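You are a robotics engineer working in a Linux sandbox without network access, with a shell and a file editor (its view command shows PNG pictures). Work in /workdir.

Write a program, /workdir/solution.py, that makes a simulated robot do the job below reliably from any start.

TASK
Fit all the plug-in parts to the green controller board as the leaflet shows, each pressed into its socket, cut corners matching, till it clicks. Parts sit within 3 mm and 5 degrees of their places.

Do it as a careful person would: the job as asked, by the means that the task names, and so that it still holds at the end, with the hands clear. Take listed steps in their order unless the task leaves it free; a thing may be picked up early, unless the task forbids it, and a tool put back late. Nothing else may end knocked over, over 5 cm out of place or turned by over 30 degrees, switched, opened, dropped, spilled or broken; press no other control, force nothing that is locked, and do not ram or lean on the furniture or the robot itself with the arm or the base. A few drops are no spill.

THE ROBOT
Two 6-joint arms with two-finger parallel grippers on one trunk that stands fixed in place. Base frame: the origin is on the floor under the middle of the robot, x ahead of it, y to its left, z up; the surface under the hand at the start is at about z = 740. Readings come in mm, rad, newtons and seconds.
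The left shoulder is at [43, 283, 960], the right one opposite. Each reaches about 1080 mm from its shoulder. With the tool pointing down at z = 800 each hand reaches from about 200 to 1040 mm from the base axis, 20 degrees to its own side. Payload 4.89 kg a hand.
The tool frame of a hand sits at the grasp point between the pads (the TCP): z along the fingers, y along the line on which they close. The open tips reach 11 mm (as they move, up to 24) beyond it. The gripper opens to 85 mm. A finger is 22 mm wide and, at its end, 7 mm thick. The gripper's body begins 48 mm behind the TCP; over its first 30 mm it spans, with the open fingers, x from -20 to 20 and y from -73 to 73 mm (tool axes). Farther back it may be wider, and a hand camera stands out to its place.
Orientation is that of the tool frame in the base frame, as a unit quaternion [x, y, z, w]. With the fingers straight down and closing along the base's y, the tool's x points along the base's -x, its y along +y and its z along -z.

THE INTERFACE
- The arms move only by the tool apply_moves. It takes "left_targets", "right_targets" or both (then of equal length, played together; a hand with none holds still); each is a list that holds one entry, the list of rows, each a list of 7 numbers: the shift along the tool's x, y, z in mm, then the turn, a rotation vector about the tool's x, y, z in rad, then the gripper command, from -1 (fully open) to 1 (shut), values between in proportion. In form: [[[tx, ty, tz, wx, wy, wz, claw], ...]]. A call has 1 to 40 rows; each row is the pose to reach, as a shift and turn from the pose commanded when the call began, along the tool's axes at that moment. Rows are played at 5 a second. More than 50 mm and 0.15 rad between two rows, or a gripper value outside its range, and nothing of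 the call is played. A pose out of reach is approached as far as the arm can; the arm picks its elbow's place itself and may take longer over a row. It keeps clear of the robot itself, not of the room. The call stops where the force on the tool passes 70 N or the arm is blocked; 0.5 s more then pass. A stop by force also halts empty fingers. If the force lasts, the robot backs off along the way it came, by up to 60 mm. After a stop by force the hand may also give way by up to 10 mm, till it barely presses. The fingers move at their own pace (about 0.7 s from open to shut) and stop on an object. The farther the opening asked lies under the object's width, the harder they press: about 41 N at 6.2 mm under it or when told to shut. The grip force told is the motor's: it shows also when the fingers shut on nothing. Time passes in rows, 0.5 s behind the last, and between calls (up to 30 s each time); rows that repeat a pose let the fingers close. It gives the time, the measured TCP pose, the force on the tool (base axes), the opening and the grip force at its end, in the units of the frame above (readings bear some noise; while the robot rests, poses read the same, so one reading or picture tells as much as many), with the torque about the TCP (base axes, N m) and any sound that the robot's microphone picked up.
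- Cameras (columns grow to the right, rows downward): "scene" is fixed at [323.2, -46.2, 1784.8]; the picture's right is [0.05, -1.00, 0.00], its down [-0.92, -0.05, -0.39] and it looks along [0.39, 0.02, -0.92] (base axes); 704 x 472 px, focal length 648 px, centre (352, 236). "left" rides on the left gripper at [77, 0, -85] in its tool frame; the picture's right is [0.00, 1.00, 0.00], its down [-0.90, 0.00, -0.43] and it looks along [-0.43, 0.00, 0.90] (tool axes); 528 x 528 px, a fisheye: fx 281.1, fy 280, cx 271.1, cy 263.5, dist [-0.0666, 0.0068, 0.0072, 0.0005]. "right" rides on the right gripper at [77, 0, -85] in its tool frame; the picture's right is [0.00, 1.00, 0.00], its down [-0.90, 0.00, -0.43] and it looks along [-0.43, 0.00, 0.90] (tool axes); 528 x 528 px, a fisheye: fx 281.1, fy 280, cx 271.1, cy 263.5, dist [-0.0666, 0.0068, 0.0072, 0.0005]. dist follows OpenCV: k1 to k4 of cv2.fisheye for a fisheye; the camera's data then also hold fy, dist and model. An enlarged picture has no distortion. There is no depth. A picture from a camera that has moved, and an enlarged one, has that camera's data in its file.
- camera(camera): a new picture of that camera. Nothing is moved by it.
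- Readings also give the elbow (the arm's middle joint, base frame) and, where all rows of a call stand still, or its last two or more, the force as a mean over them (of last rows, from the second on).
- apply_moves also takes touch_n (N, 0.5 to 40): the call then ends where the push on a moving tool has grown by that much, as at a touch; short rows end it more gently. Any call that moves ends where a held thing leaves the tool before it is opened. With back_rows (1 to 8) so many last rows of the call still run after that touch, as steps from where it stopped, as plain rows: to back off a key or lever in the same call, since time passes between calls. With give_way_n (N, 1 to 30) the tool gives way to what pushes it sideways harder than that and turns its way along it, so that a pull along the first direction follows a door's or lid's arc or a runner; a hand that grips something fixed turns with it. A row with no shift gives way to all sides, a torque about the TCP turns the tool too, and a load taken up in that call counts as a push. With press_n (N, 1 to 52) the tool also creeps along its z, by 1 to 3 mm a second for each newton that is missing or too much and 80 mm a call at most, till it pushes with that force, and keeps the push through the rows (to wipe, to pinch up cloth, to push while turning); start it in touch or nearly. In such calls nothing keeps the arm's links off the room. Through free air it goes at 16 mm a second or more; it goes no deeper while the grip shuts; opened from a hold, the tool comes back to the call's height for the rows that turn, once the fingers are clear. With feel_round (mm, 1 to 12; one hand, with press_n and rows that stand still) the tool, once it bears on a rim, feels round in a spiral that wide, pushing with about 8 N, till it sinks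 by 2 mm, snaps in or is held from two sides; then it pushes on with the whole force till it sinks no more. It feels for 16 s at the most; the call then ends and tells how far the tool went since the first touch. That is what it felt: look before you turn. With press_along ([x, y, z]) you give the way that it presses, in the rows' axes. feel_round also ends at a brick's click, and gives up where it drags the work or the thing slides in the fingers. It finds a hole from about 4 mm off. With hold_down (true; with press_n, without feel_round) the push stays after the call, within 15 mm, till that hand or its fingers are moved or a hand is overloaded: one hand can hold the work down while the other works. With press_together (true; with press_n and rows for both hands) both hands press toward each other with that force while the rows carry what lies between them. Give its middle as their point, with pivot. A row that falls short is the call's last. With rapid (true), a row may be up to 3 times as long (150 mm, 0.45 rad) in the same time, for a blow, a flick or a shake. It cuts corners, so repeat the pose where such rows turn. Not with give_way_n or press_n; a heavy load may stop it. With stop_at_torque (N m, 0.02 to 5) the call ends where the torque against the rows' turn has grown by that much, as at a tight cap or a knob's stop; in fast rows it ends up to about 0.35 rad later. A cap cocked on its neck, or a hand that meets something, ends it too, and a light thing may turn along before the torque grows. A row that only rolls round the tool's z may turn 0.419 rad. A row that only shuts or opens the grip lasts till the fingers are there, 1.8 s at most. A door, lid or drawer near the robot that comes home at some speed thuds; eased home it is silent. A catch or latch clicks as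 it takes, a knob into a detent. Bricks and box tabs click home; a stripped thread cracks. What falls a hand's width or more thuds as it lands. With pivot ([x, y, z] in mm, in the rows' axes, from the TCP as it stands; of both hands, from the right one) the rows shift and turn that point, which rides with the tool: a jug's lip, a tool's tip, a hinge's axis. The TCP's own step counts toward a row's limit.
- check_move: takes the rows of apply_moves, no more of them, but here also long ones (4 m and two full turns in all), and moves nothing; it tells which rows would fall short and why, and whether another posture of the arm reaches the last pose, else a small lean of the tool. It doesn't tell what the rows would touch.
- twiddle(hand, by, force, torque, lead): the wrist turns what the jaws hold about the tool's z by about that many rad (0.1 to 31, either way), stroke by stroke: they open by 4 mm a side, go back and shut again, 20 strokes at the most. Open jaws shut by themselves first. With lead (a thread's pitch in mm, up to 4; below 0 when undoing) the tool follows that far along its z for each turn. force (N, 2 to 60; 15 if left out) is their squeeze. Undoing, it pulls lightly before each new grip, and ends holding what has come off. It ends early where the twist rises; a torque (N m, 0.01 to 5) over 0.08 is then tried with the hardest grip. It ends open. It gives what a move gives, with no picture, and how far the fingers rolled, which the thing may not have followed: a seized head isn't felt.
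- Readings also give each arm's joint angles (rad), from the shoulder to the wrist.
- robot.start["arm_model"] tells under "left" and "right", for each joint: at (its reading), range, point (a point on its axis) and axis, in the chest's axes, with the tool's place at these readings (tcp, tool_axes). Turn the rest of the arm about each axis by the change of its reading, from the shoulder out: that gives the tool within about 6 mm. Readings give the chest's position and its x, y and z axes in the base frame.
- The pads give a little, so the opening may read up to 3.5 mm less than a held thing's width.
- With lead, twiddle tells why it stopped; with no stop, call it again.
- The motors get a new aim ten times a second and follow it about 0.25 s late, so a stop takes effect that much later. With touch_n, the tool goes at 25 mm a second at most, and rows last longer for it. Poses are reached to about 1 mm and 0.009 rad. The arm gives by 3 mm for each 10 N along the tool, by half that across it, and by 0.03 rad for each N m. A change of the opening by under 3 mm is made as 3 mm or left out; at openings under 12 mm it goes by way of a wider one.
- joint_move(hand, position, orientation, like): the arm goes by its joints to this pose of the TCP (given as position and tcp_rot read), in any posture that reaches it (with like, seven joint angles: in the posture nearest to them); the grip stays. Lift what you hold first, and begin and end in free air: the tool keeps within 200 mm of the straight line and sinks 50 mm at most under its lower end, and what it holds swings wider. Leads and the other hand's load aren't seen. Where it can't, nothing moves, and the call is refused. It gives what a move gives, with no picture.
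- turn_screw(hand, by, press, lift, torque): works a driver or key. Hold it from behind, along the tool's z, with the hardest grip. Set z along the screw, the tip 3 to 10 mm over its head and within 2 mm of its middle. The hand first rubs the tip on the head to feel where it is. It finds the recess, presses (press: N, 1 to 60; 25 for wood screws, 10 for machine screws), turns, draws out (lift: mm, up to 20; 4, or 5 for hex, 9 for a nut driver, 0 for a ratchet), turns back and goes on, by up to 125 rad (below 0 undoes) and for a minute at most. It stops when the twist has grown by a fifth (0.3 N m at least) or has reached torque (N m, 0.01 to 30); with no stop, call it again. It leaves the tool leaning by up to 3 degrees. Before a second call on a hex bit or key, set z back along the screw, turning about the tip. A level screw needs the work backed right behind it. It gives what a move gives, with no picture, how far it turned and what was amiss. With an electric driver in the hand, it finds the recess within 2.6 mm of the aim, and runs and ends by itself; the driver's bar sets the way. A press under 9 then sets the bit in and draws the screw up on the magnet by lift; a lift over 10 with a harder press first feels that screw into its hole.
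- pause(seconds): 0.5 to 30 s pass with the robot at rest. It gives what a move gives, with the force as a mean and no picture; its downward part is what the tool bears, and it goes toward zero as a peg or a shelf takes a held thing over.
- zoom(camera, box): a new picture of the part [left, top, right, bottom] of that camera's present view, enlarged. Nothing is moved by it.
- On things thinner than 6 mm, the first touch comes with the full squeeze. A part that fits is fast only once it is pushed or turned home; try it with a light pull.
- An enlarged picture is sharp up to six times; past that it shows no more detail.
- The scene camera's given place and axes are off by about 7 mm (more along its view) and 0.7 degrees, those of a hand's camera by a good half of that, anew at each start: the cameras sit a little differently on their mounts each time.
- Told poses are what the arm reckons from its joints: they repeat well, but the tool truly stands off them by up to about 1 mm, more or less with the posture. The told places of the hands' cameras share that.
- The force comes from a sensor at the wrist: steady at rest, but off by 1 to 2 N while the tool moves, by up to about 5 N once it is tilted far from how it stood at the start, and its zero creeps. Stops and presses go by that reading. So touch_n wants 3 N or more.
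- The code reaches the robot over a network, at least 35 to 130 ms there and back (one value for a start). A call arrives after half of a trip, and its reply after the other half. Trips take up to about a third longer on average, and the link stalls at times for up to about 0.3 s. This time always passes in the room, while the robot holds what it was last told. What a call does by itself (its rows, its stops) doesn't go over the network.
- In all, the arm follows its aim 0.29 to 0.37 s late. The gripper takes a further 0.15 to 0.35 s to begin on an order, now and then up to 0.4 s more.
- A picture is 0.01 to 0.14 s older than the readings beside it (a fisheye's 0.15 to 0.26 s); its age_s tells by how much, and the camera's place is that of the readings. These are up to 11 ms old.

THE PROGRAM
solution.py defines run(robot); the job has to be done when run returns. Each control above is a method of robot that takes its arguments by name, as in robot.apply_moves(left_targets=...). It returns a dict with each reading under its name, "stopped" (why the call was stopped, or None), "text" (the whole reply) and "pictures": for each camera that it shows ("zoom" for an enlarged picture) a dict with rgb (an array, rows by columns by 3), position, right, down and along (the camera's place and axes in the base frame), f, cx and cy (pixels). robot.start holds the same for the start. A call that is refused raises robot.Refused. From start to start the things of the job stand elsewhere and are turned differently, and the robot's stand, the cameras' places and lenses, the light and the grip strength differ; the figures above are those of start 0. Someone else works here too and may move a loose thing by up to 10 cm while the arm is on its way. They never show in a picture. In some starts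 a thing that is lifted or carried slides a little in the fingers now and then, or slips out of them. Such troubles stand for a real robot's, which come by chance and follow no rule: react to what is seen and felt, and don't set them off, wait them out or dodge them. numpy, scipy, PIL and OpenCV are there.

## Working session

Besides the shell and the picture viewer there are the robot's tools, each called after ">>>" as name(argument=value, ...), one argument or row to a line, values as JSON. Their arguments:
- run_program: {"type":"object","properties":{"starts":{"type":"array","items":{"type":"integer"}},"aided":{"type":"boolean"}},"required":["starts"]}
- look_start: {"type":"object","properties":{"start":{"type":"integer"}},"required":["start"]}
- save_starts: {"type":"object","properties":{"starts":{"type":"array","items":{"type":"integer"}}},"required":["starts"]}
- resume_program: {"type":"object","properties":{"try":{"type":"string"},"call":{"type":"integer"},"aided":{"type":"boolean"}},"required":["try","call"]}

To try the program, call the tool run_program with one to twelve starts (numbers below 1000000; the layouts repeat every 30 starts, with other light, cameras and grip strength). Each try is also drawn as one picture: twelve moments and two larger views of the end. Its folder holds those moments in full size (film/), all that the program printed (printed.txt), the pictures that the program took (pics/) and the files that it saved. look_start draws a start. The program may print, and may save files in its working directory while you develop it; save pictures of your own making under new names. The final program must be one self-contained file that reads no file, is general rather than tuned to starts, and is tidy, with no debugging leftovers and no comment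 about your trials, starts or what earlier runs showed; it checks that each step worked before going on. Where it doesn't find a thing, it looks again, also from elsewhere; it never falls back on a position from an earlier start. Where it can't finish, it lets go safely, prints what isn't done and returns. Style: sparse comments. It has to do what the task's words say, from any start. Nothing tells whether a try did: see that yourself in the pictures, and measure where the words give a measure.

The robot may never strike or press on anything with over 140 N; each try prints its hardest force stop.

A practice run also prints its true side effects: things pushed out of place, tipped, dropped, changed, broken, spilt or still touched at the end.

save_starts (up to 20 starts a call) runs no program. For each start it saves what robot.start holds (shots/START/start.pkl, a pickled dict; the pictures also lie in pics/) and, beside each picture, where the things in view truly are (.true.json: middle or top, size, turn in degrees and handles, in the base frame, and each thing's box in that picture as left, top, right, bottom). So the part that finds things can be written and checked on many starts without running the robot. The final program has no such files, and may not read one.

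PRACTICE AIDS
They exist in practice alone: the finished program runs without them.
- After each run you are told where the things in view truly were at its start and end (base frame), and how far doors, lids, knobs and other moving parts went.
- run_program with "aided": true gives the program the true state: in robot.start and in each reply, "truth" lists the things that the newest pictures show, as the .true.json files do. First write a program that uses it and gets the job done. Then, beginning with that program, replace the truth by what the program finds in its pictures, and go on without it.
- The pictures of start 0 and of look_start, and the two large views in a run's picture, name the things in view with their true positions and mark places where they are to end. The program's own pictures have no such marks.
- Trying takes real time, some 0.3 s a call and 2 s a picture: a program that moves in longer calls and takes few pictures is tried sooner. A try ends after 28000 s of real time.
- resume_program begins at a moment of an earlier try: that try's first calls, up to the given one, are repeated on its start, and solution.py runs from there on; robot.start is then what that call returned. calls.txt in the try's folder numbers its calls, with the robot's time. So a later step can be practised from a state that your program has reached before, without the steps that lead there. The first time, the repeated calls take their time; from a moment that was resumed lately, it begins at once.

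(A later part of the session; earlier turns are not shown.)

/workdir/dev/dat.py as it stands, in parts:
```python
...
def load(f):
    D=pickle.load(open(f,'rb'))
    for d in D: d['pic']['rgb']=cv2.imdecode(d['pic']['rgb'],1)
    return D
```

```bash
cd /workdir; ls; ls src dev runs shots; cat src/a_geometry.py; cat src/b_models.py
```

```text
dev
pics
runs
shots
solution.py
src
start0
dev:
ba.py
base0.py
base1.py
cal0.pkl
cols.py
core.py
dat.py
fitboard.py
fitparts.py
kin.py
mont.py
tri.py

runs:
002_start1
003_start0
004_start0
005_start0
006_start0
007_start0
008_start0
008_start3
008_start6
008_start7
009_start0
010_start0

shots:
0
1
2
3
4
5
6
7
8
9

src:
a_geometry.py
b_models.py
import cv2
import numpy as np
from scipy.spatial import ConvexHull
from scipy.spatial.transform import Rotation

EX, EY, EZ = np.eye(3)
rad = np.radians


def rot(vector):
    return cv2.Rodrigues(np.array(vector, float))[0]


def rotvec(R):
    return Rotation.from_matrix(R).as_rotvec()


def unit(v):
    return v / np.maximum(np.linalg.norm(v, axis=-1, keepdims=True), 1e-9)


def angle(a, b):
    return np.arccos(np.clip(np.dot(a, b), -1, 1))


def swing(a, b):
    """The least rotation that takes direction a to direction b."""
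    return rot(unit(np.cross(a, b)) * angle(a, b))


class Pose:
    def __init__(self, R, p):
        self.R, self.p = np.array(R, float), np.array(p, float)

    def __call__(self, points):
        return points @ self.R.T + self.p

    def __mul__(self, other):
        return Pose(self.R @ other.R, self(other.p))

    def inv(self):
        return Pose(self.R.T, -self.p @ self.R)

    def moved(self, shift):
        return Pose(self.R, self.p + shift)


def outline(w, d, cut=0.0):
    """A rectangle; its two corners on the +y side are cut off."""
    x, y = w / 2, d / 2
    back = [(x, y - cut), (x - cut, y), (cut - x, y), (-x, y - cut)] if cut else [(x, y), (-x, y)]
    return np.array([(-x, -y), (x, -y)] + back)


def circle(r, n=20):
    a = np.arange(n) * 2 * np.pi / n
    return r * np.c_[np.cos(a), np.sin(a)]


def stack(*layers, at=(0, 0)):
    return np.vstack([np.c_[ring + at, np.full(len(ring), float(z))] for ring, z in layers])


def box(w, d, z0, z1, at=(0, 0)):
    return stack((outline(w, d), z0), (outline(w, d), z1), at=at)


def cylinder(r, z0, z1, at=(0, 0)):
    return stack((circle(r), z0), (circle(r), z1), at=at)


def dome(r, z0, z1):
    cap = [(circle(r * np.cos(a)), z1 - r + r * np.sin(a)) for a in rad([0, 20, 40, 60, 80])]
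    return stack((circle(r), z0), *cap)


def plug(w, d, cut, height=7.0, lead=1.0):
    full = outline(w, d, cut)
    return stack((outline(w - 2 * lead, d - 2 * lead, cut and cut - 0.6 * lead), 0), (full, lead), (full, height))


def along_ring(ring, z, step):
    """Points and tangents along a closed polygon, clear of its corners."""
    points, tangents = [], []
    for a, b in zip(ring, np.roll(ring, -1, 0)):
        n = max(1, round(np.linalg.norm(b - a) / step))
        points.append(a + np.outer((np.arange(n) + 0.5) / n, b - a))
        tangents.append(np.tile(unit(b - a), (n, 1)))
    points, tangents = np.vstack(points), np.vstack(tangents)
    return np.c_[points, np.full(len(points), float(z))], np.c_[tangents, np.zeros(len(points))]


def hidden(points, eye, hulls):
    """Which points have one of the convex hulls between them and the eye."""
    ray = unit(eye - points)
    covered = np.zeros(len(points), bool)
    for planes in hulls:
        rate = ray @ planes[:, :3].T
        t = -(points @ planes[:, :3].T + planes[:, 3]) / np.where(np.abs(rate) < 1e-9, 1e-9, rate)
        enter = np.where(rate <= -1e-9, t, 0).max(1).clip(0)
        covered |= np.where(rate > -1e-9, t, np.inf).min(1) > enter + 0.15
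    return covered


def planes_of(vertices):
    return np.unique(ConvexHull(vertices).equations.round(5), axis=0)


class Shape:
    """Convex solids, each (material, vertices), sampled along their edges and over their faces."""

    def __init__(self, solids, marks=(), step=1.2):
        self.solids = list(solids)
        self.hulls = [planes_of(v) for _, v in solids]
        self.corners = np.vstack([v for _, v in solids])
        self.size = np.ptp(self.corners, axis=0)
        edges, faces = [], []
        for k, (material, vertices) in enumerate([*solids, *marks]):
            hull = ConvexHull(vertices)
            normals = hull.equations[:, :3]
            for i, (simplex, neighbours) in enumerate(zip(hull.simplices, hull.neighbors)):
                for corner, j in enumerate(neighbours):
                    if j > i and normals[i] @ normals[j] < 0.9999:
                        a, b = vertices[np.delete(simplex, corner)]
                        length = np.linalg.norm(b - a)
                        n = max(1, round(length / step))
                        edges += [[*(a + (b - a) * (m + 0.5) / n), *unit(b - a), *normals[i], *normals[j], length / n, k]
                                  for m in range(n)]
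                if k < len(solids):
                    a, b, c = vertices[simplex]
                    n = int(np.linalg.norm(np.cross(b - a, c - a)) / 2 + (i * 0.618) % 1)
                    uv = np.outer(np.arange(n) + i, [0.7549, 0.5698]) % 1
                    uv = np.where(uv.sum(1, keepdims=True) > 1, 1 - uv, uv)
                    faces += [[*p, *normals[i], k] for p in a + uv @ [b - a, c - a]]
        edges, faces = np.array(edges), np.array(faces)
        self.point, self.tangent, self.side_a, self.side_b = np.split(edges[:, :12], 4, 1)
        self.length, self.owner = edges[:, 12], edges[:, 13].astype(int)
        self.crease = (self.side_a * self.side_b).sum(1) < 0.85
        self.skin, self.skin_normal, self.skin_owner = faces[:, :3], faces[:, 3:6], faces[:, 6].astype(int)

    def edges_seen(self, eye, screens=()):
        """Indices of the edge samples seen from the eye, and which of them lie on a solid's outline."""
        ray = eye - self.point
        a, b = (ray * self.side_a).sum(1) > 0, (ray * self.side_b).sum(1) > 0
        index = np.flatnonzero((a ^ b) | (a & b & self.crease))
        index = index[~hidden(self.point[index], eye, [*self.hulls, *screens])]
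        return index, (a ^ b)[index]

    def skin_seen(self, eye, screens=()):
        """Indices of the face samples seen from the eye, and how squarely they face it."""
        facing = (unit(eye - self.skin) * self.skin_normal).sum(1)
        index = np.flatnonzero(facing > 0.1)
        index = index[~hidden(self.skin[index], eye, [*self.hulls, *screens])]
        return index, facing[index]


class Kind(Shape):
    """A plug-in part. Its frame: origin in the middle, z up when fitted, cut corners toward +y."""

    def __init__(self, name, solids, marks=(), keyed=True):
        drop = EZ * max(v[:, 2].max() for _, v in solids) / 2
        super().__init__([(m, v - drop) for m, v in solids], [(m, v - drop) for m, v in marks])
        self.name, self.keyed = name, keyed
        self.material = np.array([MATERIALS.index(m) for m, _ in solids])
        self.colour = solids[-1][0]
        self.foot = -drop
        self.shoulder = self.solids[-1][1][:, 2].min()
        self.rests = self.resting_normals()
        self.sights = {}

    def resting_normals(self):
        """For each side of the part, its up direction when it lies on that side."""
        planes = planes_of(self.corners)
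        rests = []
        for down in (-EY, EY, -EX, EX, -EZ, EZ):
            reach = planes[:, :3] @ down
            rests.append(-planes[np.argmin(np.where(reach > 0.01, -planes[:, 3] / np.maximum(reach, 0.01), np.inf)), :3])
        return rests


def block(name, colour, size, foot, cut, marks=()):
    solids = [(colour, plug(*foot, cut)), (colour, box(*size[:2], PLUG, size[2]))]
    return Kind(name, solids, [('mark', m) for m in marks], keyed=cut > 0)


def terminal(name, colour, ways):
    width = 7.6 * ways
    screws = [cylinder(2.7, 23.9, 24.2, at=(7.6 * (i + 0.5) - width / 2, 0)) for i in range(ways)]
    return block(name, colour, (width, 14.8, 24), (width - 4.5, 10.5), 3, screws)


def module(name, colour, pcb, foot, cut, body, marks=()):
    solids = [('cream', plug(*foot, cut)), ('cream', box(foot[0] + 4.5, foot[1] + 4.3, PLUG, 11)),
              ('pcb', box(*pcb, 11, 12.5)), (colour, body)]
    return Kind(name, solids, [('mark', m) for m in marks])


def lamp(colour):
    return module(colour + ' lamp', colour, (17, 16), (10.5, 8.5), 2.6, dome(7.3, 12.5, 31.5))


MATERIALS = ['table', 'grey', 'white', 'black', 'cream', 'pcb', 'green', 'red', 'orange', 'yellow', 'blue']
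PLUG = 7.0
KINDS = {k.name: k for k in [
    block('timer', 'grey', (39.8, 14.6, 32.6), (35.4, 10.5), 3, [cylinder(4, 32.5, 33.6, at=(12.3, 0))]),
    module('buzzer', 'black', (25, 24), (14.5, 10.5), 3, cylinder(11.5, 12.5, 25.7),
           [box(4.2, 0.9, 25.6, 25.8, at=(7, 0)), box(0.9, 4.2, 25.6, 25.8, at=(7, 0))]),
    module('relay', 'blue', (25, 19), (18.5, 8.5), 2.6, box(18.8, 15.4, 12.5, 27.9)),
    block('orange fuse', 'orange', (25.9, 11.6, 24), (21.4, 7.4), 0),
    block('red fuse', 'red', (25.9, 11.6, 24), (21.4, 7.4), 0),
    lamp('red'), lamp('yellow'), lamp('green'),
    block('coding block', 'white', (14.9, 12.6, 24.9), (10.5, 8.5), 0),
    terminal('orange terminal', 'orange', 2), terminal('grey terminal', 'grey', 4), terminal('green terminal', 'green', 3)]}

# The leaflet's steps in order: socket label, part, and the socket's place on the board
# (x to the right, y toward the cut corners, z = 0 at the sockets' rims).
PLAN = [
    ('BZ1', 'buzzer', 96, 48), ('TIMER', 'timer', -88, 48),
    ('K1', 'relay', -30, 48), ('K2', 'relay', 9, 48), ('K3', 'relay', 48, 48),
    ('F2', 'red fuse', -64, 0), ('F1', 'orange fuse', -102, 0),
    ('GREEN 1', 'green lamp', 28, 0), ('GREEN 2', 'green lamp', 55, 0),
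    ('YELLOW 1', 'yellow lamp', 1, 0), ('YELLOW 2', 'yellow lamp', 109, 0),
    ('RED 1', 'red lamp', -26, 0), ('RED 2', 'red lamp', 82, 0),
    ('CALL KEYS', 'grey terminal', 6, -48), ('12 V IN', 'orange terminal', -34, -48), ('CODE', 'coding block', -106, -48),
    ('OUT A', 'green terminal', 54, -48), ('OUT B', 'green terminal', 98, -48)]
```

```bash
cd /workdir; cat dev/core.py; cat dev/kin.py; cat dev/base1.py; cat dev/dat.py; cat dev/mont.py; cat solution.py
```

```text
import sys,pickle
sys.path.insert(0,'/workdir/src')
from a_geometry import *
from dat import load
from mont import mont
from scipy.optimize import least_squares
np.set_printoptions(precision=2,suppress=True,linewidth=170)
class View:
    def __init__(s,pic,mount=np.zeros(6)):
        U,_,V=np.linalg.svd(np.array([pic['right'],pic['down'],pic['along']]).T)
        s.told=Pose(U@V,pic['position']);s.f=pic['f'];s.c=np.array([pic['cx'],pic['cy']]);s.rgb=pic['rgb']
        s.log=cv2.GaussianBlur(np.log(pic['rgb'].astype('f')+25),(0,0),.8);s.place(mount)
    def place(s,m): s.pose=s.told*Pose(rot(m[3:]),m[:3]);s.eye=s.pose.p
    def project(s,P):
        q=(P-s.eye)@s.pose.R;return s.c+s.f*q[...,:2]/q[...,2:]
    def sample(s,P,im=None):
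        u=s.project(P).astype('f');return cv2.remap(s.log if im is None else im,u,None,cv2.INTER_LINEAR,borderMode=cv2.BORDER_REPLICATE)
    def search(s,P,T,reach,sign=0):
        m=unit(np.cross(T,s.eye-P));px=np.linalg.norm(P-s.eye,axis=1).mean()/s.f
        h=max(px*.7,reach/16);n=int(np.ceil(reach/h))+1;t=np.arange(-n,n+1)*h
        Q=P[:,None]+m[:,None]*t[:,None]
        v=sum(s.sample(Q+T[:,None]*k*max(.3,px)) for k in(-1,0,1))/3
        dv=v[:,2:]-v[:,:-2];g=np.linalg.norm(dv,axis=2) if sign==0 else (sign*dv.sum(2)).clip(0);t=t[1:-1]
        peak=(g[:,1:-1]>=g[:,2:])&(g[:,1:-1]>=g[:,:-2])
        k=(peak*np.sqrt(g[:,1:-1])*np.exp(-.5*(t[1:-1]/reach*1.5)**2)).argmax(1)+1;i=np.arange(len(P))
        a,b,c=g[i,k-1],g[i,k],g[i,k+1]
        u=s.project(P);ok=(u>4).all(1)&(u<523).all(1)
        return m,t[k]+h*((a-c)/(2*(a-2*b+c)-1e-9)).clip(-.5,.5),b*peak[i,k-1]*ok
def gn(res,x,scale,nprior,its=3):
    r=res(x);J=np.array([(res(x+1e-4*e)-r)/1e-4 for e in np.eye(len(x))]).T;d=np.zeros(len(x))
    for i in range(8):
        w=1/(1+((r+J@d)/scale)**2) if i else np.ones(len(r))*.5;w[len(r)-nprior:]=1
        d=-np.linalg.solve(J.T@(J*w[:,None])+1e-6*np.eye(len(x)),J.T@(w*r))
    return x+d,r+J@d
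import numpy as np,pickle
from scipy.spatial.transform import Rotation as Rot
from base1 import att,rad
d=pickle.load(open('/workdir/shots/0/start.pkl','rb'))
def fk(side,q):
    m=d['arm_model'][side];R=np.eye(3);t=np.array(d['chest position']);ax=[];pt=[]
    for i in range(7):
        a=np.array(m['axis'][i]);p=np.array(m['point'][i])
        ax.append(R@a);pt.append(R@p+t)
        Ri=Rot.from_rotvec(a*(q[i]-m['at'][i])).as_matrix()
        t=t+R@(p-Ri@p);R=R@Ri
    return R@m['tcp']+t,R@np.array(m['tool_axes']).T,np.array(ax),np.array(pt)
def ik(side,p,R,q=None):
    q=np.array(d['arm_model'][side]['at'] if q is None else q,float)
    for it in range(100):
        p0,R0,ax,pt=fk(side,q)
        e=np.r_[(p-p0)/300,Rot.from_matrix(R@R0.T).as_rotvec()]
        if np.linalg.norm(e)<1e-4:break
        J=np.vstack([np.cross(ax,p0-pt).T/300,ax.T])
        dq=J.T@np.linalg.solve(J@J.T+1e-4*np.eye(6),e);q+=dq*min(1,.3/abs(dq).max())
    return q,pt
if __name__=='__main__':
    np.set_printoptions(precision=2,suppress=True)
    for p in ([450,-480,1050],[500,-450,1050],[400,-300,760],[340,-400,760]):
        q,pt=ik('right',np.array(p),att(0,0));print(p,q,pt[3:].round())
import time, pickle
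import numpy as np, cv2
from scipy.spatial.transform import Rotation as Rot
DOWN=np.diag([-1.,1,-1])
rad=np.radians
def Rz(a): return Rot.from_rotvec([0,0,a]).as_matrix()
def Ry(a): return Rot.from_rotvec([0,a,0]).as_matrix()
def Rx(a): return Rot.from_rotvec([a,0,0]).as_matrix()
def att(yaw,lean): return Rz(yaw)@Ry(-lean)@DOWN
CAM=np.array([77.,0,-85]);AL=np.array([-.431,0,.902])
DATA=[]
class Arm:
    def __init__(s,robot,side):
        s.r=robot;s.side=side;s.upd(robot.start);s.g=-1;s.yaw=0;s.lean=0
    def upd(s,r):
        s.last=r
        s.p=np.array(r[s.side+'_position']);s.R=Rot.from_quat(r[s.side+'_tcp_rot']).as_matrix()
    def go(s,p,yaw=None,lean=None,g=None,step=40,rest=1,**kw):
        if yaw is None:yaw=s.yaw
        if lean is None:lean=s.lean
        if g is not None:s.g=g
        d=s.R.T@(np.array(p)-s.p)
        n=int(max(1,np.ceil(np.linalg.norm(d)/step),np.ceil(np.hypot(yaw-s.yaw,lean-s.lean)/.13)))
        rows=[[*(d*k/n),*Rot.from_matrix(s.R.T@att(s.yaw+(yaw-s.yaw)*k/n,s.lean+(lean-s.lean)*k/n)).as_rotvec(),s.g] for k in range(1,n+1)]
        rows+=[rows[-1]]*rest
        r=s.r.apply_moves(**{s.side+'_targets':[[[float(x) for x in q] for q in rows]]},**kw)
        s.yaw,s.lean=yaw,lean
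        s.upd(r)
        if r['stopped']: print('STOP',r['stopped'])
        return r
    def aim(s,P,dist,yaw,lean):
        R=att(yaw,lean)
        return s.go(np.array(P)-R@(CAM+AL*dist),yaw,lean)
    def zoom(s,P,h,tag):
        c=s.p+s.R@CAM;d=s.R.T@(np.array(P)-c)
        x,y,z=d[1],d@[-.902,0,-.431],d@AL
        r=np.hypot(x,y)+1e-9;t=np.arctan2(r,z);td=t*(1-.0666*t*t+.0068*t**4+.0072*t**6)
        u=(271.1+281.1*td*x/r,263.5+280*td*y/r)
        r=s.r.zoom(camera=s.side,box=[int(u[0]-h),int(u[1]-h),int(u[0]+h),int(u[1]+h)])
        DATA.append(dict(tag=tag,side=s.side,p=s.p,R=s.R,pic=r['pictures']['zoom'],truth=r.get('truth')))
    def shot(s,tag):
        r=s.r.camera(camera=s.side)
        DATA.append(dict(tag=tag,side=s.side,p=s.p,R=s.R,pic=r['pictures'][s.side],truth=r.get('truth')))
def save():
    for d in DATA: d['pic']=dict(d['pic'],rgb=cv2.imencode('.png',d['pic']['rgb'])[1])
    pickle.dump(DATA,open('data.pkl','wb'))
import pickle,cv2,numpy as np
def load(f):
    D=pickle.load(open(f,'rb'))
    for d in D: d['pic']['rgb']=cv2.imdecode(d['pic']['rgb'],1)
    return D
import sys,cv2,numpy as np,glob
def mont(ims,out,cols=3,size=None):
    if size: ims=[cv2.resize(i,size,interpolation=cv2.INTER_AREA) for i in ims]
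    h=max(i.shape[0] for i in ims);w=max(i.shape[1] for i in ims)
    ims=[cv2.copyMakeBorder(i,0,h-i.shape[0],0,w-i.shape[1],0) for i in ims]
    while len(ims)%cols: ims.append(ims[0]*0)
    cv2.imwrite(out,np.vstack([np.hstack(ims[i:i+cols]) for i in range(0,len(ims),cols)]))
if __name__=='__main__':
    cols=int(sys.argv[1]);sz=int(sys.argv[2])
    fs=sum([sorted(glob.glob(a)) for a in sys.argv[3:]],[])
    ims=[cv2.imread(f) for f in fs]
    if sz: ims=[cv2.resize(i,(sz,int(sz*i.shape[0]/i.shape[1])),interpolation=cv2.INTER_AREA) for i in ims]
    for i,f in zip(ims,fs): cv2.putText(i,f.split('/')[-1][:-4],(3,14),0,.45,(0,255,255),1)
    mont(ims,'/workdir/pics/m.png',cols)
import time, pickle
import numpy as np, cv2
from scipy.spatial.transform import Rotation as Rot
DOWN=np.diag([-1.,1,-1])
rad=np.radians
def Rz(a): return Rot.from_rotvec([0,0,a]).as_matrix()
def Ry(a): return Rot.from_rotvec([0,a,0]).as_matrix()
def Rx(a): return Rot.from_rotvec([a,0,0]).as_matrix()
def att(yaw,lean): return Rz(yaw)@Ry(-lean)@DOWN
CAM=np.array([77.,0,-85]);AL=np.array([-.431,0,.902])
DATA=[]
class Arm:
    def __init__(s,robot,side):
        s.r=robot;s.side=side;s.upd(robot.start);s.g=-1;s.yaw=0;s.lean=0
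    def upd(s,r):
        s.last=r
        s.p=np.array(r[s.side+'_position']);s.R=Rot.from_quat(r[s.side+'_tcp_rot']).as_matrix()
    def go(s,p,yaw=None,lean=None,g=None,step=40,rest=1,**kw):
        if yaw is None:yaw=s.yaw
        if lean is None:lean=s.lean
        if g is not None:s.g=g
        d=s.R.T@(np.array(p)-s.p)
        n=int(max(1,np.ceil(np.linalg.norm(d)/step),np.ceil(np.hypot(yaw-s.yaw,lean-s.lean)/.13)))
        rows=[[*(d*k/n),*Rot.from_matrix(s.R.T@att(s.yaw+(yaw-s.yaw)*k/n,s.lean+(lean-s.lean)*k/n)).as_rotvec(),s.g] for k in range(1,n+1)]
        rows+=[rows[-1]]*rest
        r=s.r.apply_moves(**{s.side+'_targets':[[[float(x) for x in q] for q in rows]]},**kw)
        s.yaw,s.lean=yaw,lean
        s.upd(r)

        return r
    def aim(s,P,dist,yaw,lean):
        R=att(yaw,lean)
        return s.go(np.array(P)-R@(CAM+AL*dist),yaw,lean)
    def zoom(s,P,h,tag):
        c=s.p+s.R@CAM;d=s.R.T@(np.array(P)-c)
        x,y,z=d[1],d@[-.902,0,-.431],d@AL
        r=np.hypot(x,y)+1e-9;t=np.arctan2(r,z);td=t*(1-.0666*t*t+.0068*t**4+.0072*t**6)
        u=(271.1+281.1*td*x/r,263.5+280*td*y/r)
        r=s.r.zoom(camera=s.side,box=[int(u[0]-h),int(u[1]-h),int(u[0]+h),int(u[1]+h)])
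        DATA.append(dict(tag=tag,side=s.side,p=s.p,R=s.R,pic=r['pictures']['zoom'],truth=r.get('truth')))
    def shot(s,tag):
        r=s.r.camera(camera=s.side)
        DATA.append(dict(tag=tag,side=s.side,p=s.p,R=s.R,pic=r['pictures'][s.side],truth=r.get('truth')))
def save():
    for d in DATA: d['pic']=dict(d['pic'],rgb=cv2.imencode('.png',d['pic']['rgb'])[1])
    pickle.dump(DATA,open('data.pkl','wb'))
def tell(A,n):
    r=A.last;s=A.side
    extra=[l for l in r['text'].split('\n') if not l.startswith(('left_','right_','chest','time','left joints','right joints'))]
    print(n,r['time'],A.p,'F',r[s+'_wrist_force'],'w',r[s+'_grip_width'],r[s+'_gripper_force'],extra,[k for k in r if not k.startswith(('left','right','chest','time','text','stopped','pictures','truth'))])
def tip(A,P,yaw,lean,**kw):
    return A.go(np.array(P)-att(yaw,lean)[:,2]*24,yaw,lean,**kw)
def G(w): return 1-w/43.

def run(robot):
    L=Arm(robot,'left');L.g=1;L.yaw=-np.pi/2
    print(L.R.round(2))
    K=np.array([614.13,43.57,800.8])
    for dx in (-1,-.5,0,.5,1):
        row=[]
        for dy in (-1,-.5,0,.5,1):
            L.go(K+[dx,dy,2.5]);L.go(K+[dx,dy,-3],step=1.5,touch_n=4)
            row.append('%5.1f %4.1f %4.1f'%tuple(L.p-K))
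            L.go(L.p+[0,0,5],rest=0)
        print(' | '.join(row))
    for dx,dy in ((1.5,0),(0,-2),(-1.5,1.5)):
        L.go(K+[dx,dy,2.5]);L.go(K+[dx,dy,-3],step=1.5,touch_n=4);tell(L,'touch')
        L.go(L.p,press_n=12,feel_round=3,rest=1);tell(L,'feel')
        L.go(L.p+[0,0,25],step=5);tell(L,'up')
```

View /workdir/start0/pics/000_scene.png

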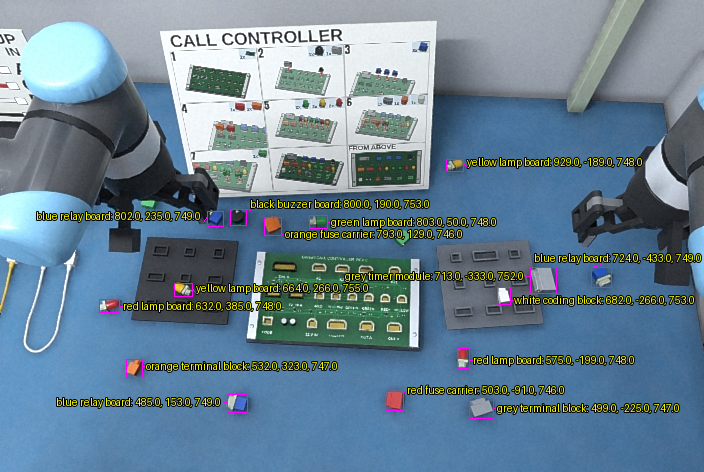

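```bash
cd /workdir; cat dev/fitboard.py; echo ------; cat dev/fitparts.py; echo -----; cat dev/ba.py; ls runs/008_start0 runs/008_start0/pics | head -30; ls shots/1 shots/1/pics
```

```text
from core import *
C=pickle.load(open('cal0.pkl','rb'))
D=[d for d in load('../runs/007_start0/data.pkl') if d['tag'] in('board','sock')]
S=np.array([(-88,48,39.7,15.7,4.5),(-30.1,48,24,15,4),(9,48,24,15,4),(48.2,48,24,15,4),(95.5,48,20,16,4),(-102,0,26.7,12.7,0),(-64,0,26.7,12.7,0)]+[(x,0,16,15,4) for x in(-26.2,1.2,28.2,55.2,82.2,109.6)]+[(-106,-48,15.7,13.7,0),(-34,-48,16,16,4),(6.3,-48,31,16,4),(54.4,-48,24,16,4),(98.3,-48,24,16,4)],float)
black=[0,5,6]
def pts(S,j):
    r=outline(S[j,2],S[j,3],S[j,4])+S[j,:2];a=r;b=np.roll(r,-1,0);P=[];T=[]
    for p,q,n in zip(a,b,NN[j]):
        P.append(p+np.outer(np.linspace(.2,.8,n),q-p));T.append(np.tile(unit(q-p),(n,1)))
    P=np.vstack(P);T=np.vstack(T);return np.c_[P,P[:,0]*0],np.c_[T,P[:,0]*0]
NN=[[max(2,int(np.linalg.norm(q-p)/3)) for p,q in zip(r,np.roll(r,-1,0))] for r in [outline(*s[2:]) for s in S]]
V=[View(d['pic'],C[d['side']]) for d in D]
x=np.r_[C['left'],C['right'],662.2,9.1,767.4,0,662.6,10.4,768.8,0,S.ravel(),np.zeros(3*len(V))]
def un(x): return {'left':x[:6],'right':x[6:12]},{'left':x[12:16],'right':x[16:20]},x[20:110].reshape(-1,5),x[110:].reshape(-1,3)
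def model(x):
    M,B,S_,E=un(x);S_=S_.copy();S_[S[:,4]==0,4]=0
    PT=[pts(S_,j) for j in range(18)];P=np.vstack([p for p,t in PT]);T=np.vstack([t for p,t in PT]);sg=np.concatenate([[1 if j in black else -1]*len(p) for j,(p,t) in enumerate(PT)])
    for d,v,e in zip(D,V,E):
        v.place(M[d['side']]);b=B[d['side']];F=Pose(rot([0,0,b[3]-np.pi/2]),b[:3]+e)
        yield v,F(P),T@F.R.T,sg
for reach in (1.5,1.5,1,.7,.5):
    obs=[]
    for v,P,T,sg in model(x):
        m,s,g=v.search(P,T,reach,-1);m,s2,g2=v.search(P,T,min(reach,.8),0);s=np.where(sg>0,s2,s);g=np.where(sg>0,g2,g)
        k=g>.1;n=m[k]@v.pose.R;Q=(P+m*s[:,None]-v.eye)[k]@v.pose.R
        n=unit(np.cross(T[k]@v.pose.R,-Q));obs.append((k,n))
    def res(x):
        r=[(((P[k]-v.eye)@v.pose.R)*n).sum(1) for (v,P,T,sg),(k,n) in zip(model(x),obs)]
        S_=un(x)[2]
        return np.concatenate(r+[x[110:]*.5,(S_-S).ravel()*.02,[100*(S_-S)[:,0].mean(),100*(S_-S)[:,1].mean(),100*(S_[5:13,1]*S[5:13,0]).mean()]])
    x,r=gn(res,x,reach/6,len(x)-17);print(reach,np.median(abs(r)))
M,B,S_,E=un(x);print({k:v*[1,1,1,1e3,1e3,1e3] for k,v in M.items()},B);print(S_);print(E.T)
pickle.dump(M,open('cal0.pkl','wb'))
v,P,T,sg=list(model(x))[9];im=v.rgb[:,:,::-1].copy()
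ims=[]
for v,P,T,sg in [list(model(x))[i] for i in (9,13,16)]:
    im=v.rgb[:,:,::-1].copy()
    for u in v.project(P): cv2.circle(im,tuple(u.round().astype(int)),1,(0,0,255),-1)
    ims.append(im)
mont(ims,'../pics/m.png',3)
------
from core import *
C=pickle.load(open('cal0.pkl','rb'))
D=[d for d in load('../runs/008_start0/data.pkl') if d['tag']=='part']
def block(w,d,h,ph,pw,pd,cut,lead): return [('a',plug(pw,pd,cut,ph,lead)),('a',box(w,d,ph,h))]
def plain(w,d,h,ph,pw,pd,lead): return block(w,d,h,ph,pw,pd,0,lead)
def relay(w,d,h,ph,pw,pd,cut,lead,fw,fd,z1,z2,bw,bd): return [('a',plug(pw,pd,cut,ph,lead)),('a',box(fw,fd,ph,z1)),('b',box(w,d,z1,z2)),('c',box(bw,bd,z2,h))]
def lamp(w,d,h,ph,pw,pd,cut,lead,fw,fd,z1,z2,r): return [('a',plug(pw,pd,cut,ph,lead)),('a',box(fw,fd,ph,z1)),('b',box(w,d,z1,z2)),('c',dome(r,z2,h))]
def buzz(w,d,h,z2,r): return [('b',box(w,d,z2-1.6,z2)),('c',cylinder(r,z2,h))]
K={'relay':(relay,[25,19,27.5,7,18,8,2.5,1,23.7,13.7,10.5,12.1,19,15.5],28),'lamp':(lamp,[17,16,31,7,10,8,2.5,1,15.7,13.7,10.5,12.1,7],31),
'timer':(block,[40,15,31,7,34,10,3,1],33),'fuse':(plain,[26,12,24,7,21,7,1],24),'coding':(plain,[15,13,25,7,10,8,1],25),'orange terminal':(block,[15,15,24,7,10,10,3,1],24),'grey terminal':(block,[30,15,24,7,25.5,10,3,1],24),'buzzer':(buzz,[25,24,26,12,11.5],26)}
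ims=[]
for kind,(fn,p0,H) in K.items():
    DD=[d for d in D if kind in d['t']['name']];inst=sorted({tuple(d['t']['centre']) for d in DD});V=[View(d['pic'],C[d['side']]) for d in DD]
    T0=[];ii=[inst.index(tuple(d['t']['centre'])) for d in DD]
    for c in inst:
        t=[d['t'] for d in DD if tuple(d['t']['centre'])==c][0];T0.append(Pose(rot([0,0,rad(t['yaw'])])@rot([rad(t['tilt']),0,0]),c))
    n=len(p0);x=np.r_[p0,np.zeros(6*len(inst)+3*len(V))]
    def pose(x,j):
        e=x[n+6*ii[j]:][:6];return Pose(rot(e[3:]/20)@T0[ii[j]].R,T0[ii[j]].p+e[:3]+x[n+6*len(inst)+3*j:][:3])*Pose(np.eye(3),[0,0,-H/2])
    for it,reach in enumerate((2,1.5,1.2,1,.8,.6,.5,.5)):
        sh=Shape(fn(*x[:n]),step=.8);V0=sh.corners
        # each sample as a blend of two vertices
        W=np.zeros((len(sh.point),len(V0)));off=np.cumsum([0]+[len(v) for _,v in sh.solids])
        for i,(p,t,o) in enumerate(zip(sh.point,sh.tangent,sh.owner)):
            vv=V0[off[o]:off[o+1]]-p;s=vv@t;k=np.flatnonzero(np.linalg.norm(vv-np.outer(s,t),axis=1)<1e-5);a,b=k[s[k].argmin()],k[s[k].argmax()]
            W[i,off[o]+a]=s[b]/(s[b]-s[a]);W[i,off[o]+b]=-s[a]/(s[b]-s[a])
        obs=[]
        for j,v in enumerate(V):
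            F=pose(x,j);idx,_=sh.edges_seen(F.inv()(v.eye));P=F(sh.point[idx]);m,s,g=v.search(P,sh.tangent[idx]@F.R.T,reach);k=g>.03
            obs.append((idx[k],m[k],(P+m*s[:,None])[k],np.minimum(g[k]/.15,1)**.5))
        def res(x):
            Pm=W@np.vstack([v for _,v in fn(*x[:n])])
            return np.concatenate([((pose(x,j)(Pm[i])-Q)*m).sum(1)*w for j,(i,m,Q,w) in enumerate(obs)]+[(x[:n]-p0)*(10 if it<2 else .1),x[n+6*len(inst):]*.7])
        x,r=gn(res,x,reach/5,n+3*len(V))
    print(kind,x[:n],np.median(abs(r)).round(3),'shift',x[n+6*len(inst):].std().round(2),'err',x[n:n+6*len(inst)].reshape(-1,6)[:,:3].mean(0))
    for j in (0,1,2) if kind in('relay','lamp') else (0,) if kind!='timer' else (0,1,2):
        v=V[j];F=pose(x,j);idx,_=sh.edges_seen(F.inv()(v.eye));im=v.rgb[:,:,::-1].copy()
        for u in v.project(F(sh.point[idx])).round().astype(int): im[u[1],u[0]]=(0,255,255)
        u=v.project(T0[ii[j]].p).round().astype(int);ims.append(im[max(0,u[1]-160):u[1]+160,max(0,u[0]-160):u[0]+160])
mont(ims,'../pics/m.png',5)
-----
from dat import *
from scipy.spatial.transform import Rotation as Rot
from scipy.optimize import least_squares
np.set_printoptions(precision=3,suppress=True)
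def cam(d,c):
    p=d['pic'];A=np.array([p['right'],p['down'],p['along']]).T
    U,_,V=np.linalg.svd(A);A=U@V
    return p['position']+A@c[:3],A@Rot.from_rotvec(c[3:]).as_matrix()
def proj(d,c,P):
    o,A=cam(d,c);q=(P-o)@A;p=d['pic']
    return np.stack([p['cx']+p['f']*q[...,0]/q[...,2],p['cy']+p['f']*q[...,1]/q[...,2]],-1)
def back(d,c,u,z):
    o,A=cam(d,c);p=d['pic'];r=np.c_[(u[:,0]-p['cx'])/p['f'],(u[:,1]-p['cy'])/p['f'],np.ones(len(u))]@A.T
    return o+r*((z-o[2])/r[:,2])[:,None]
def rect(d,c,z,x0=740,y0=170,nx=180,ny=310,s=.4):
    X,Y=np.meshgrid(x0-np.arange(int(nx/s))*s,y0-np.arange(int(ny/s))*s,indexing='ij')
    u=proj(d,c,np.stack([X,Y,X*0+z],-1)).astype('f')
    return cv2.remap(d['pic']['rgb'],u[...,0],u[...,1],cv2.INTER_CUBIC)
if __name__=='__main__':
  D=load('../runs/007_start0/data.pkl');out={}
  for side in('left','right'):
    V=[d for d in D if d['tag']=='board' and d['side']==side]
    c=np.zeros(6);z=755
    for it in range(3):
        ims=[rect(d,c,z)[:,:,0] for d in V];ref=ims[1]
        # silk-screen words
        pts=[]
        for yy,xs in ((70,(330,390,450,510)),(150,(150,300,380,460,590)),(275,(120,200,290,355,420,490,555,620)),(392,(100,290,380,480,590))):
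            pts+=[(x+10,yy) for x in xs]
        if it==0: cv2.imwrite(f'../pics/r_{side}.png',rect(V[1],c,z)[:,:,::-1])
        obs=[];R=25 if it==0 else 8
        for j,(x,y) in enumerate(pts):
            T=ref[y-13:y+13,x-22:x+22]
            if T.std()<12: continue
            for i,im in enumerate(ims):
                m=cv2.matchTemplate(im[y-13-R:y+13+R,x-22-R:x+22+R],T,cv2.TM_CCOEFF_NORMED)
                _,v,_,l=cv2.minMaxLoc(m)
                if v<.7 or min(l)==0 or max(l)==2*R: continue
                f=lambda a,b,c:(a-c)/2/(a-2*b+c)
                dx=l[0]-R+f(*m[l[1],l[0]-1:l[0]+2]);dy=l[1]-R+f(*m[l[1]-1:l[1]+2,l[0]])
                obs.append((i,j,*proj(V[i],c,np.array([740-(y+dy)*.4,170-(x+dx)*.4,z]))))
        obs=np.array(obs)
        def res(x):
            W=np.zeros((len(obs),2))
            for i,d in enumerate(V):
                k=obs[:,0]==i;W[k]=back(d,x[:6],obs[k,2:],x[6])[:,:2]
            for j in set(obs[:,1]):
                k=obs[:,1]==j;W[k]-=W[k].mean(0)
            return W.ravel()
        s=least_squares(res,np.r_[c,z],loss='soft_l1',f_scale=.3,x_scale=[1,1,1,.003,.003,.003,1]);c,z=s.x[:6],s.x[6]
        r=s.fun.reshape(-1,2);print(side,len(obs),s.x,r.std())
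    print(np.array([np.median(r[obs[:,0]==i],0) for i in range(len(V))]).T)
    out[side]=c
  pickle.dump(out,open('cal0.pkl','wb'))
runs/008_start0:
calls.txt
data.pkl
film
film.png
pics
printed.txt
solution.py

runs/008_start0/pics:
000_left.json
000_left.png
000_right.json
000_right.png
000_scene.json
000_scene.png
001_zoom.json
001_zoom.png
004_scene.json
004_scene.png
006_zoom.json
006_zoom.png
009_zoom.json
009_zoom.png
012_zoom.json
012_zoom.png
014_zoom.json
014_zoom.png
017_zoom.json
017_zoom.png
shots/1:
pics
start.pkl

shots/1/pics:
000_left.json
000_left.png
000_left.true.json
000_right.json
000_right.png
000_right.true.json
000_scene.json
000_scene.png
000_scene.true.json
```

```bash
cd /workdir; python3 dev/mont.py 3 600 'shots/[1-9]/pics/000_scene.png'; python3 - <<'E'
import pickle
d=pickle.load(open('/workdir/shots/0/start.pkl','rb'))
print(d.keys()); print(d['arm_model']['left']); print({k:v for k,v in d['pictures']['left'].items() if k!='rgb'}); print({k:v for k,v in d['pictures']['scene'].items() if k!='rgb'})
E
```

```text
dict_keys(['stopped', 'text', 'time', 'left_position', 'left_tcp_rot', 'left_wrist_force', 'left_moment', 'left_grip_width', 'left_gripper_force', 'left_joint angles', 'left_elbow', 'right_position', 'right_tcp_rot', 'right_wrist_force', 'right_moment', 'right_grip_width', 'right_gripper_force', 'right_joint angles', 'right_elbow', 'chest position', 'chest axes', 'pictures', 'arm_model'])
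{'at': [0.12584, 0.31992, 0.0, 1.39626, 1.71548, 1.57045, 0.12601], 'range': [[-2.96706, 2.96706], [-1.65806, 1.95477], [0.0, 0.0], [0.03491, 2.86234], [-1.15192, 4.76475], [-2.96706, 2.96706], [-3.05433, 3.05433]], 'point': [[60.0, 420.0, 0.0], [42.7, 283.1, 0.0], [42.7, 283.1, 0.0], [191.7, 396.3, 403.4], [576.5, 347.6, 346.7], [560.6, 221.6, 346.7], [659.7, 209.1, 246.6]], 'axis': [[0.0, 0.0, -1.0], [0.1254, 0.9921, 0.0], [0.0, 0.0, 0.0], [0.1254, 0.9921, 0.0], [-0.1254, -0.9921, 0.0], [0.9921, -0.1254, -0.0005], [0.0006, 0.0003, 1.0]], 'slides': [False, False, False, False, False, False, False], 'tcp': [659.6, 209.0, 104.6], 'tool_axes': [[-1.0, -0.0003, 0.0006], [-0.0003, 1.0, -0.0003], [-0.0006, -0.0003, -1.0]]}
{'position': array([ 582.8,  208.3, 1148.9]), 'right': array([-1.e-03,  1.e+00, -1.e-04]), 'down': array([0.9023, 0.001 , 0.4311]), 'along': array([ 4.311e-01,  4.000e-04, -9.023e-01]), 'f': 281.1, 'cx': 271.1, 'cy': 263.5, 'fy': 280.0, 'dist': array([-0.0666,  0.0068,  0.0072,  0.0005]), 'model': 'fisheye', 'age_s': 0.17}
{'position': array([ 323.2,  -46.2, 1784.8]), 'right': array([ 0.0516, -0.9987,  0.    ]), 'down': array([-0.9203, -0.0475, -0.3883]), 'along': array([ 0.3878,  0.02  , -0.9215]), 'f': 648.4, 'cx': 352.0, 'cy': 236.0, 'age_s': 0.023}
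```

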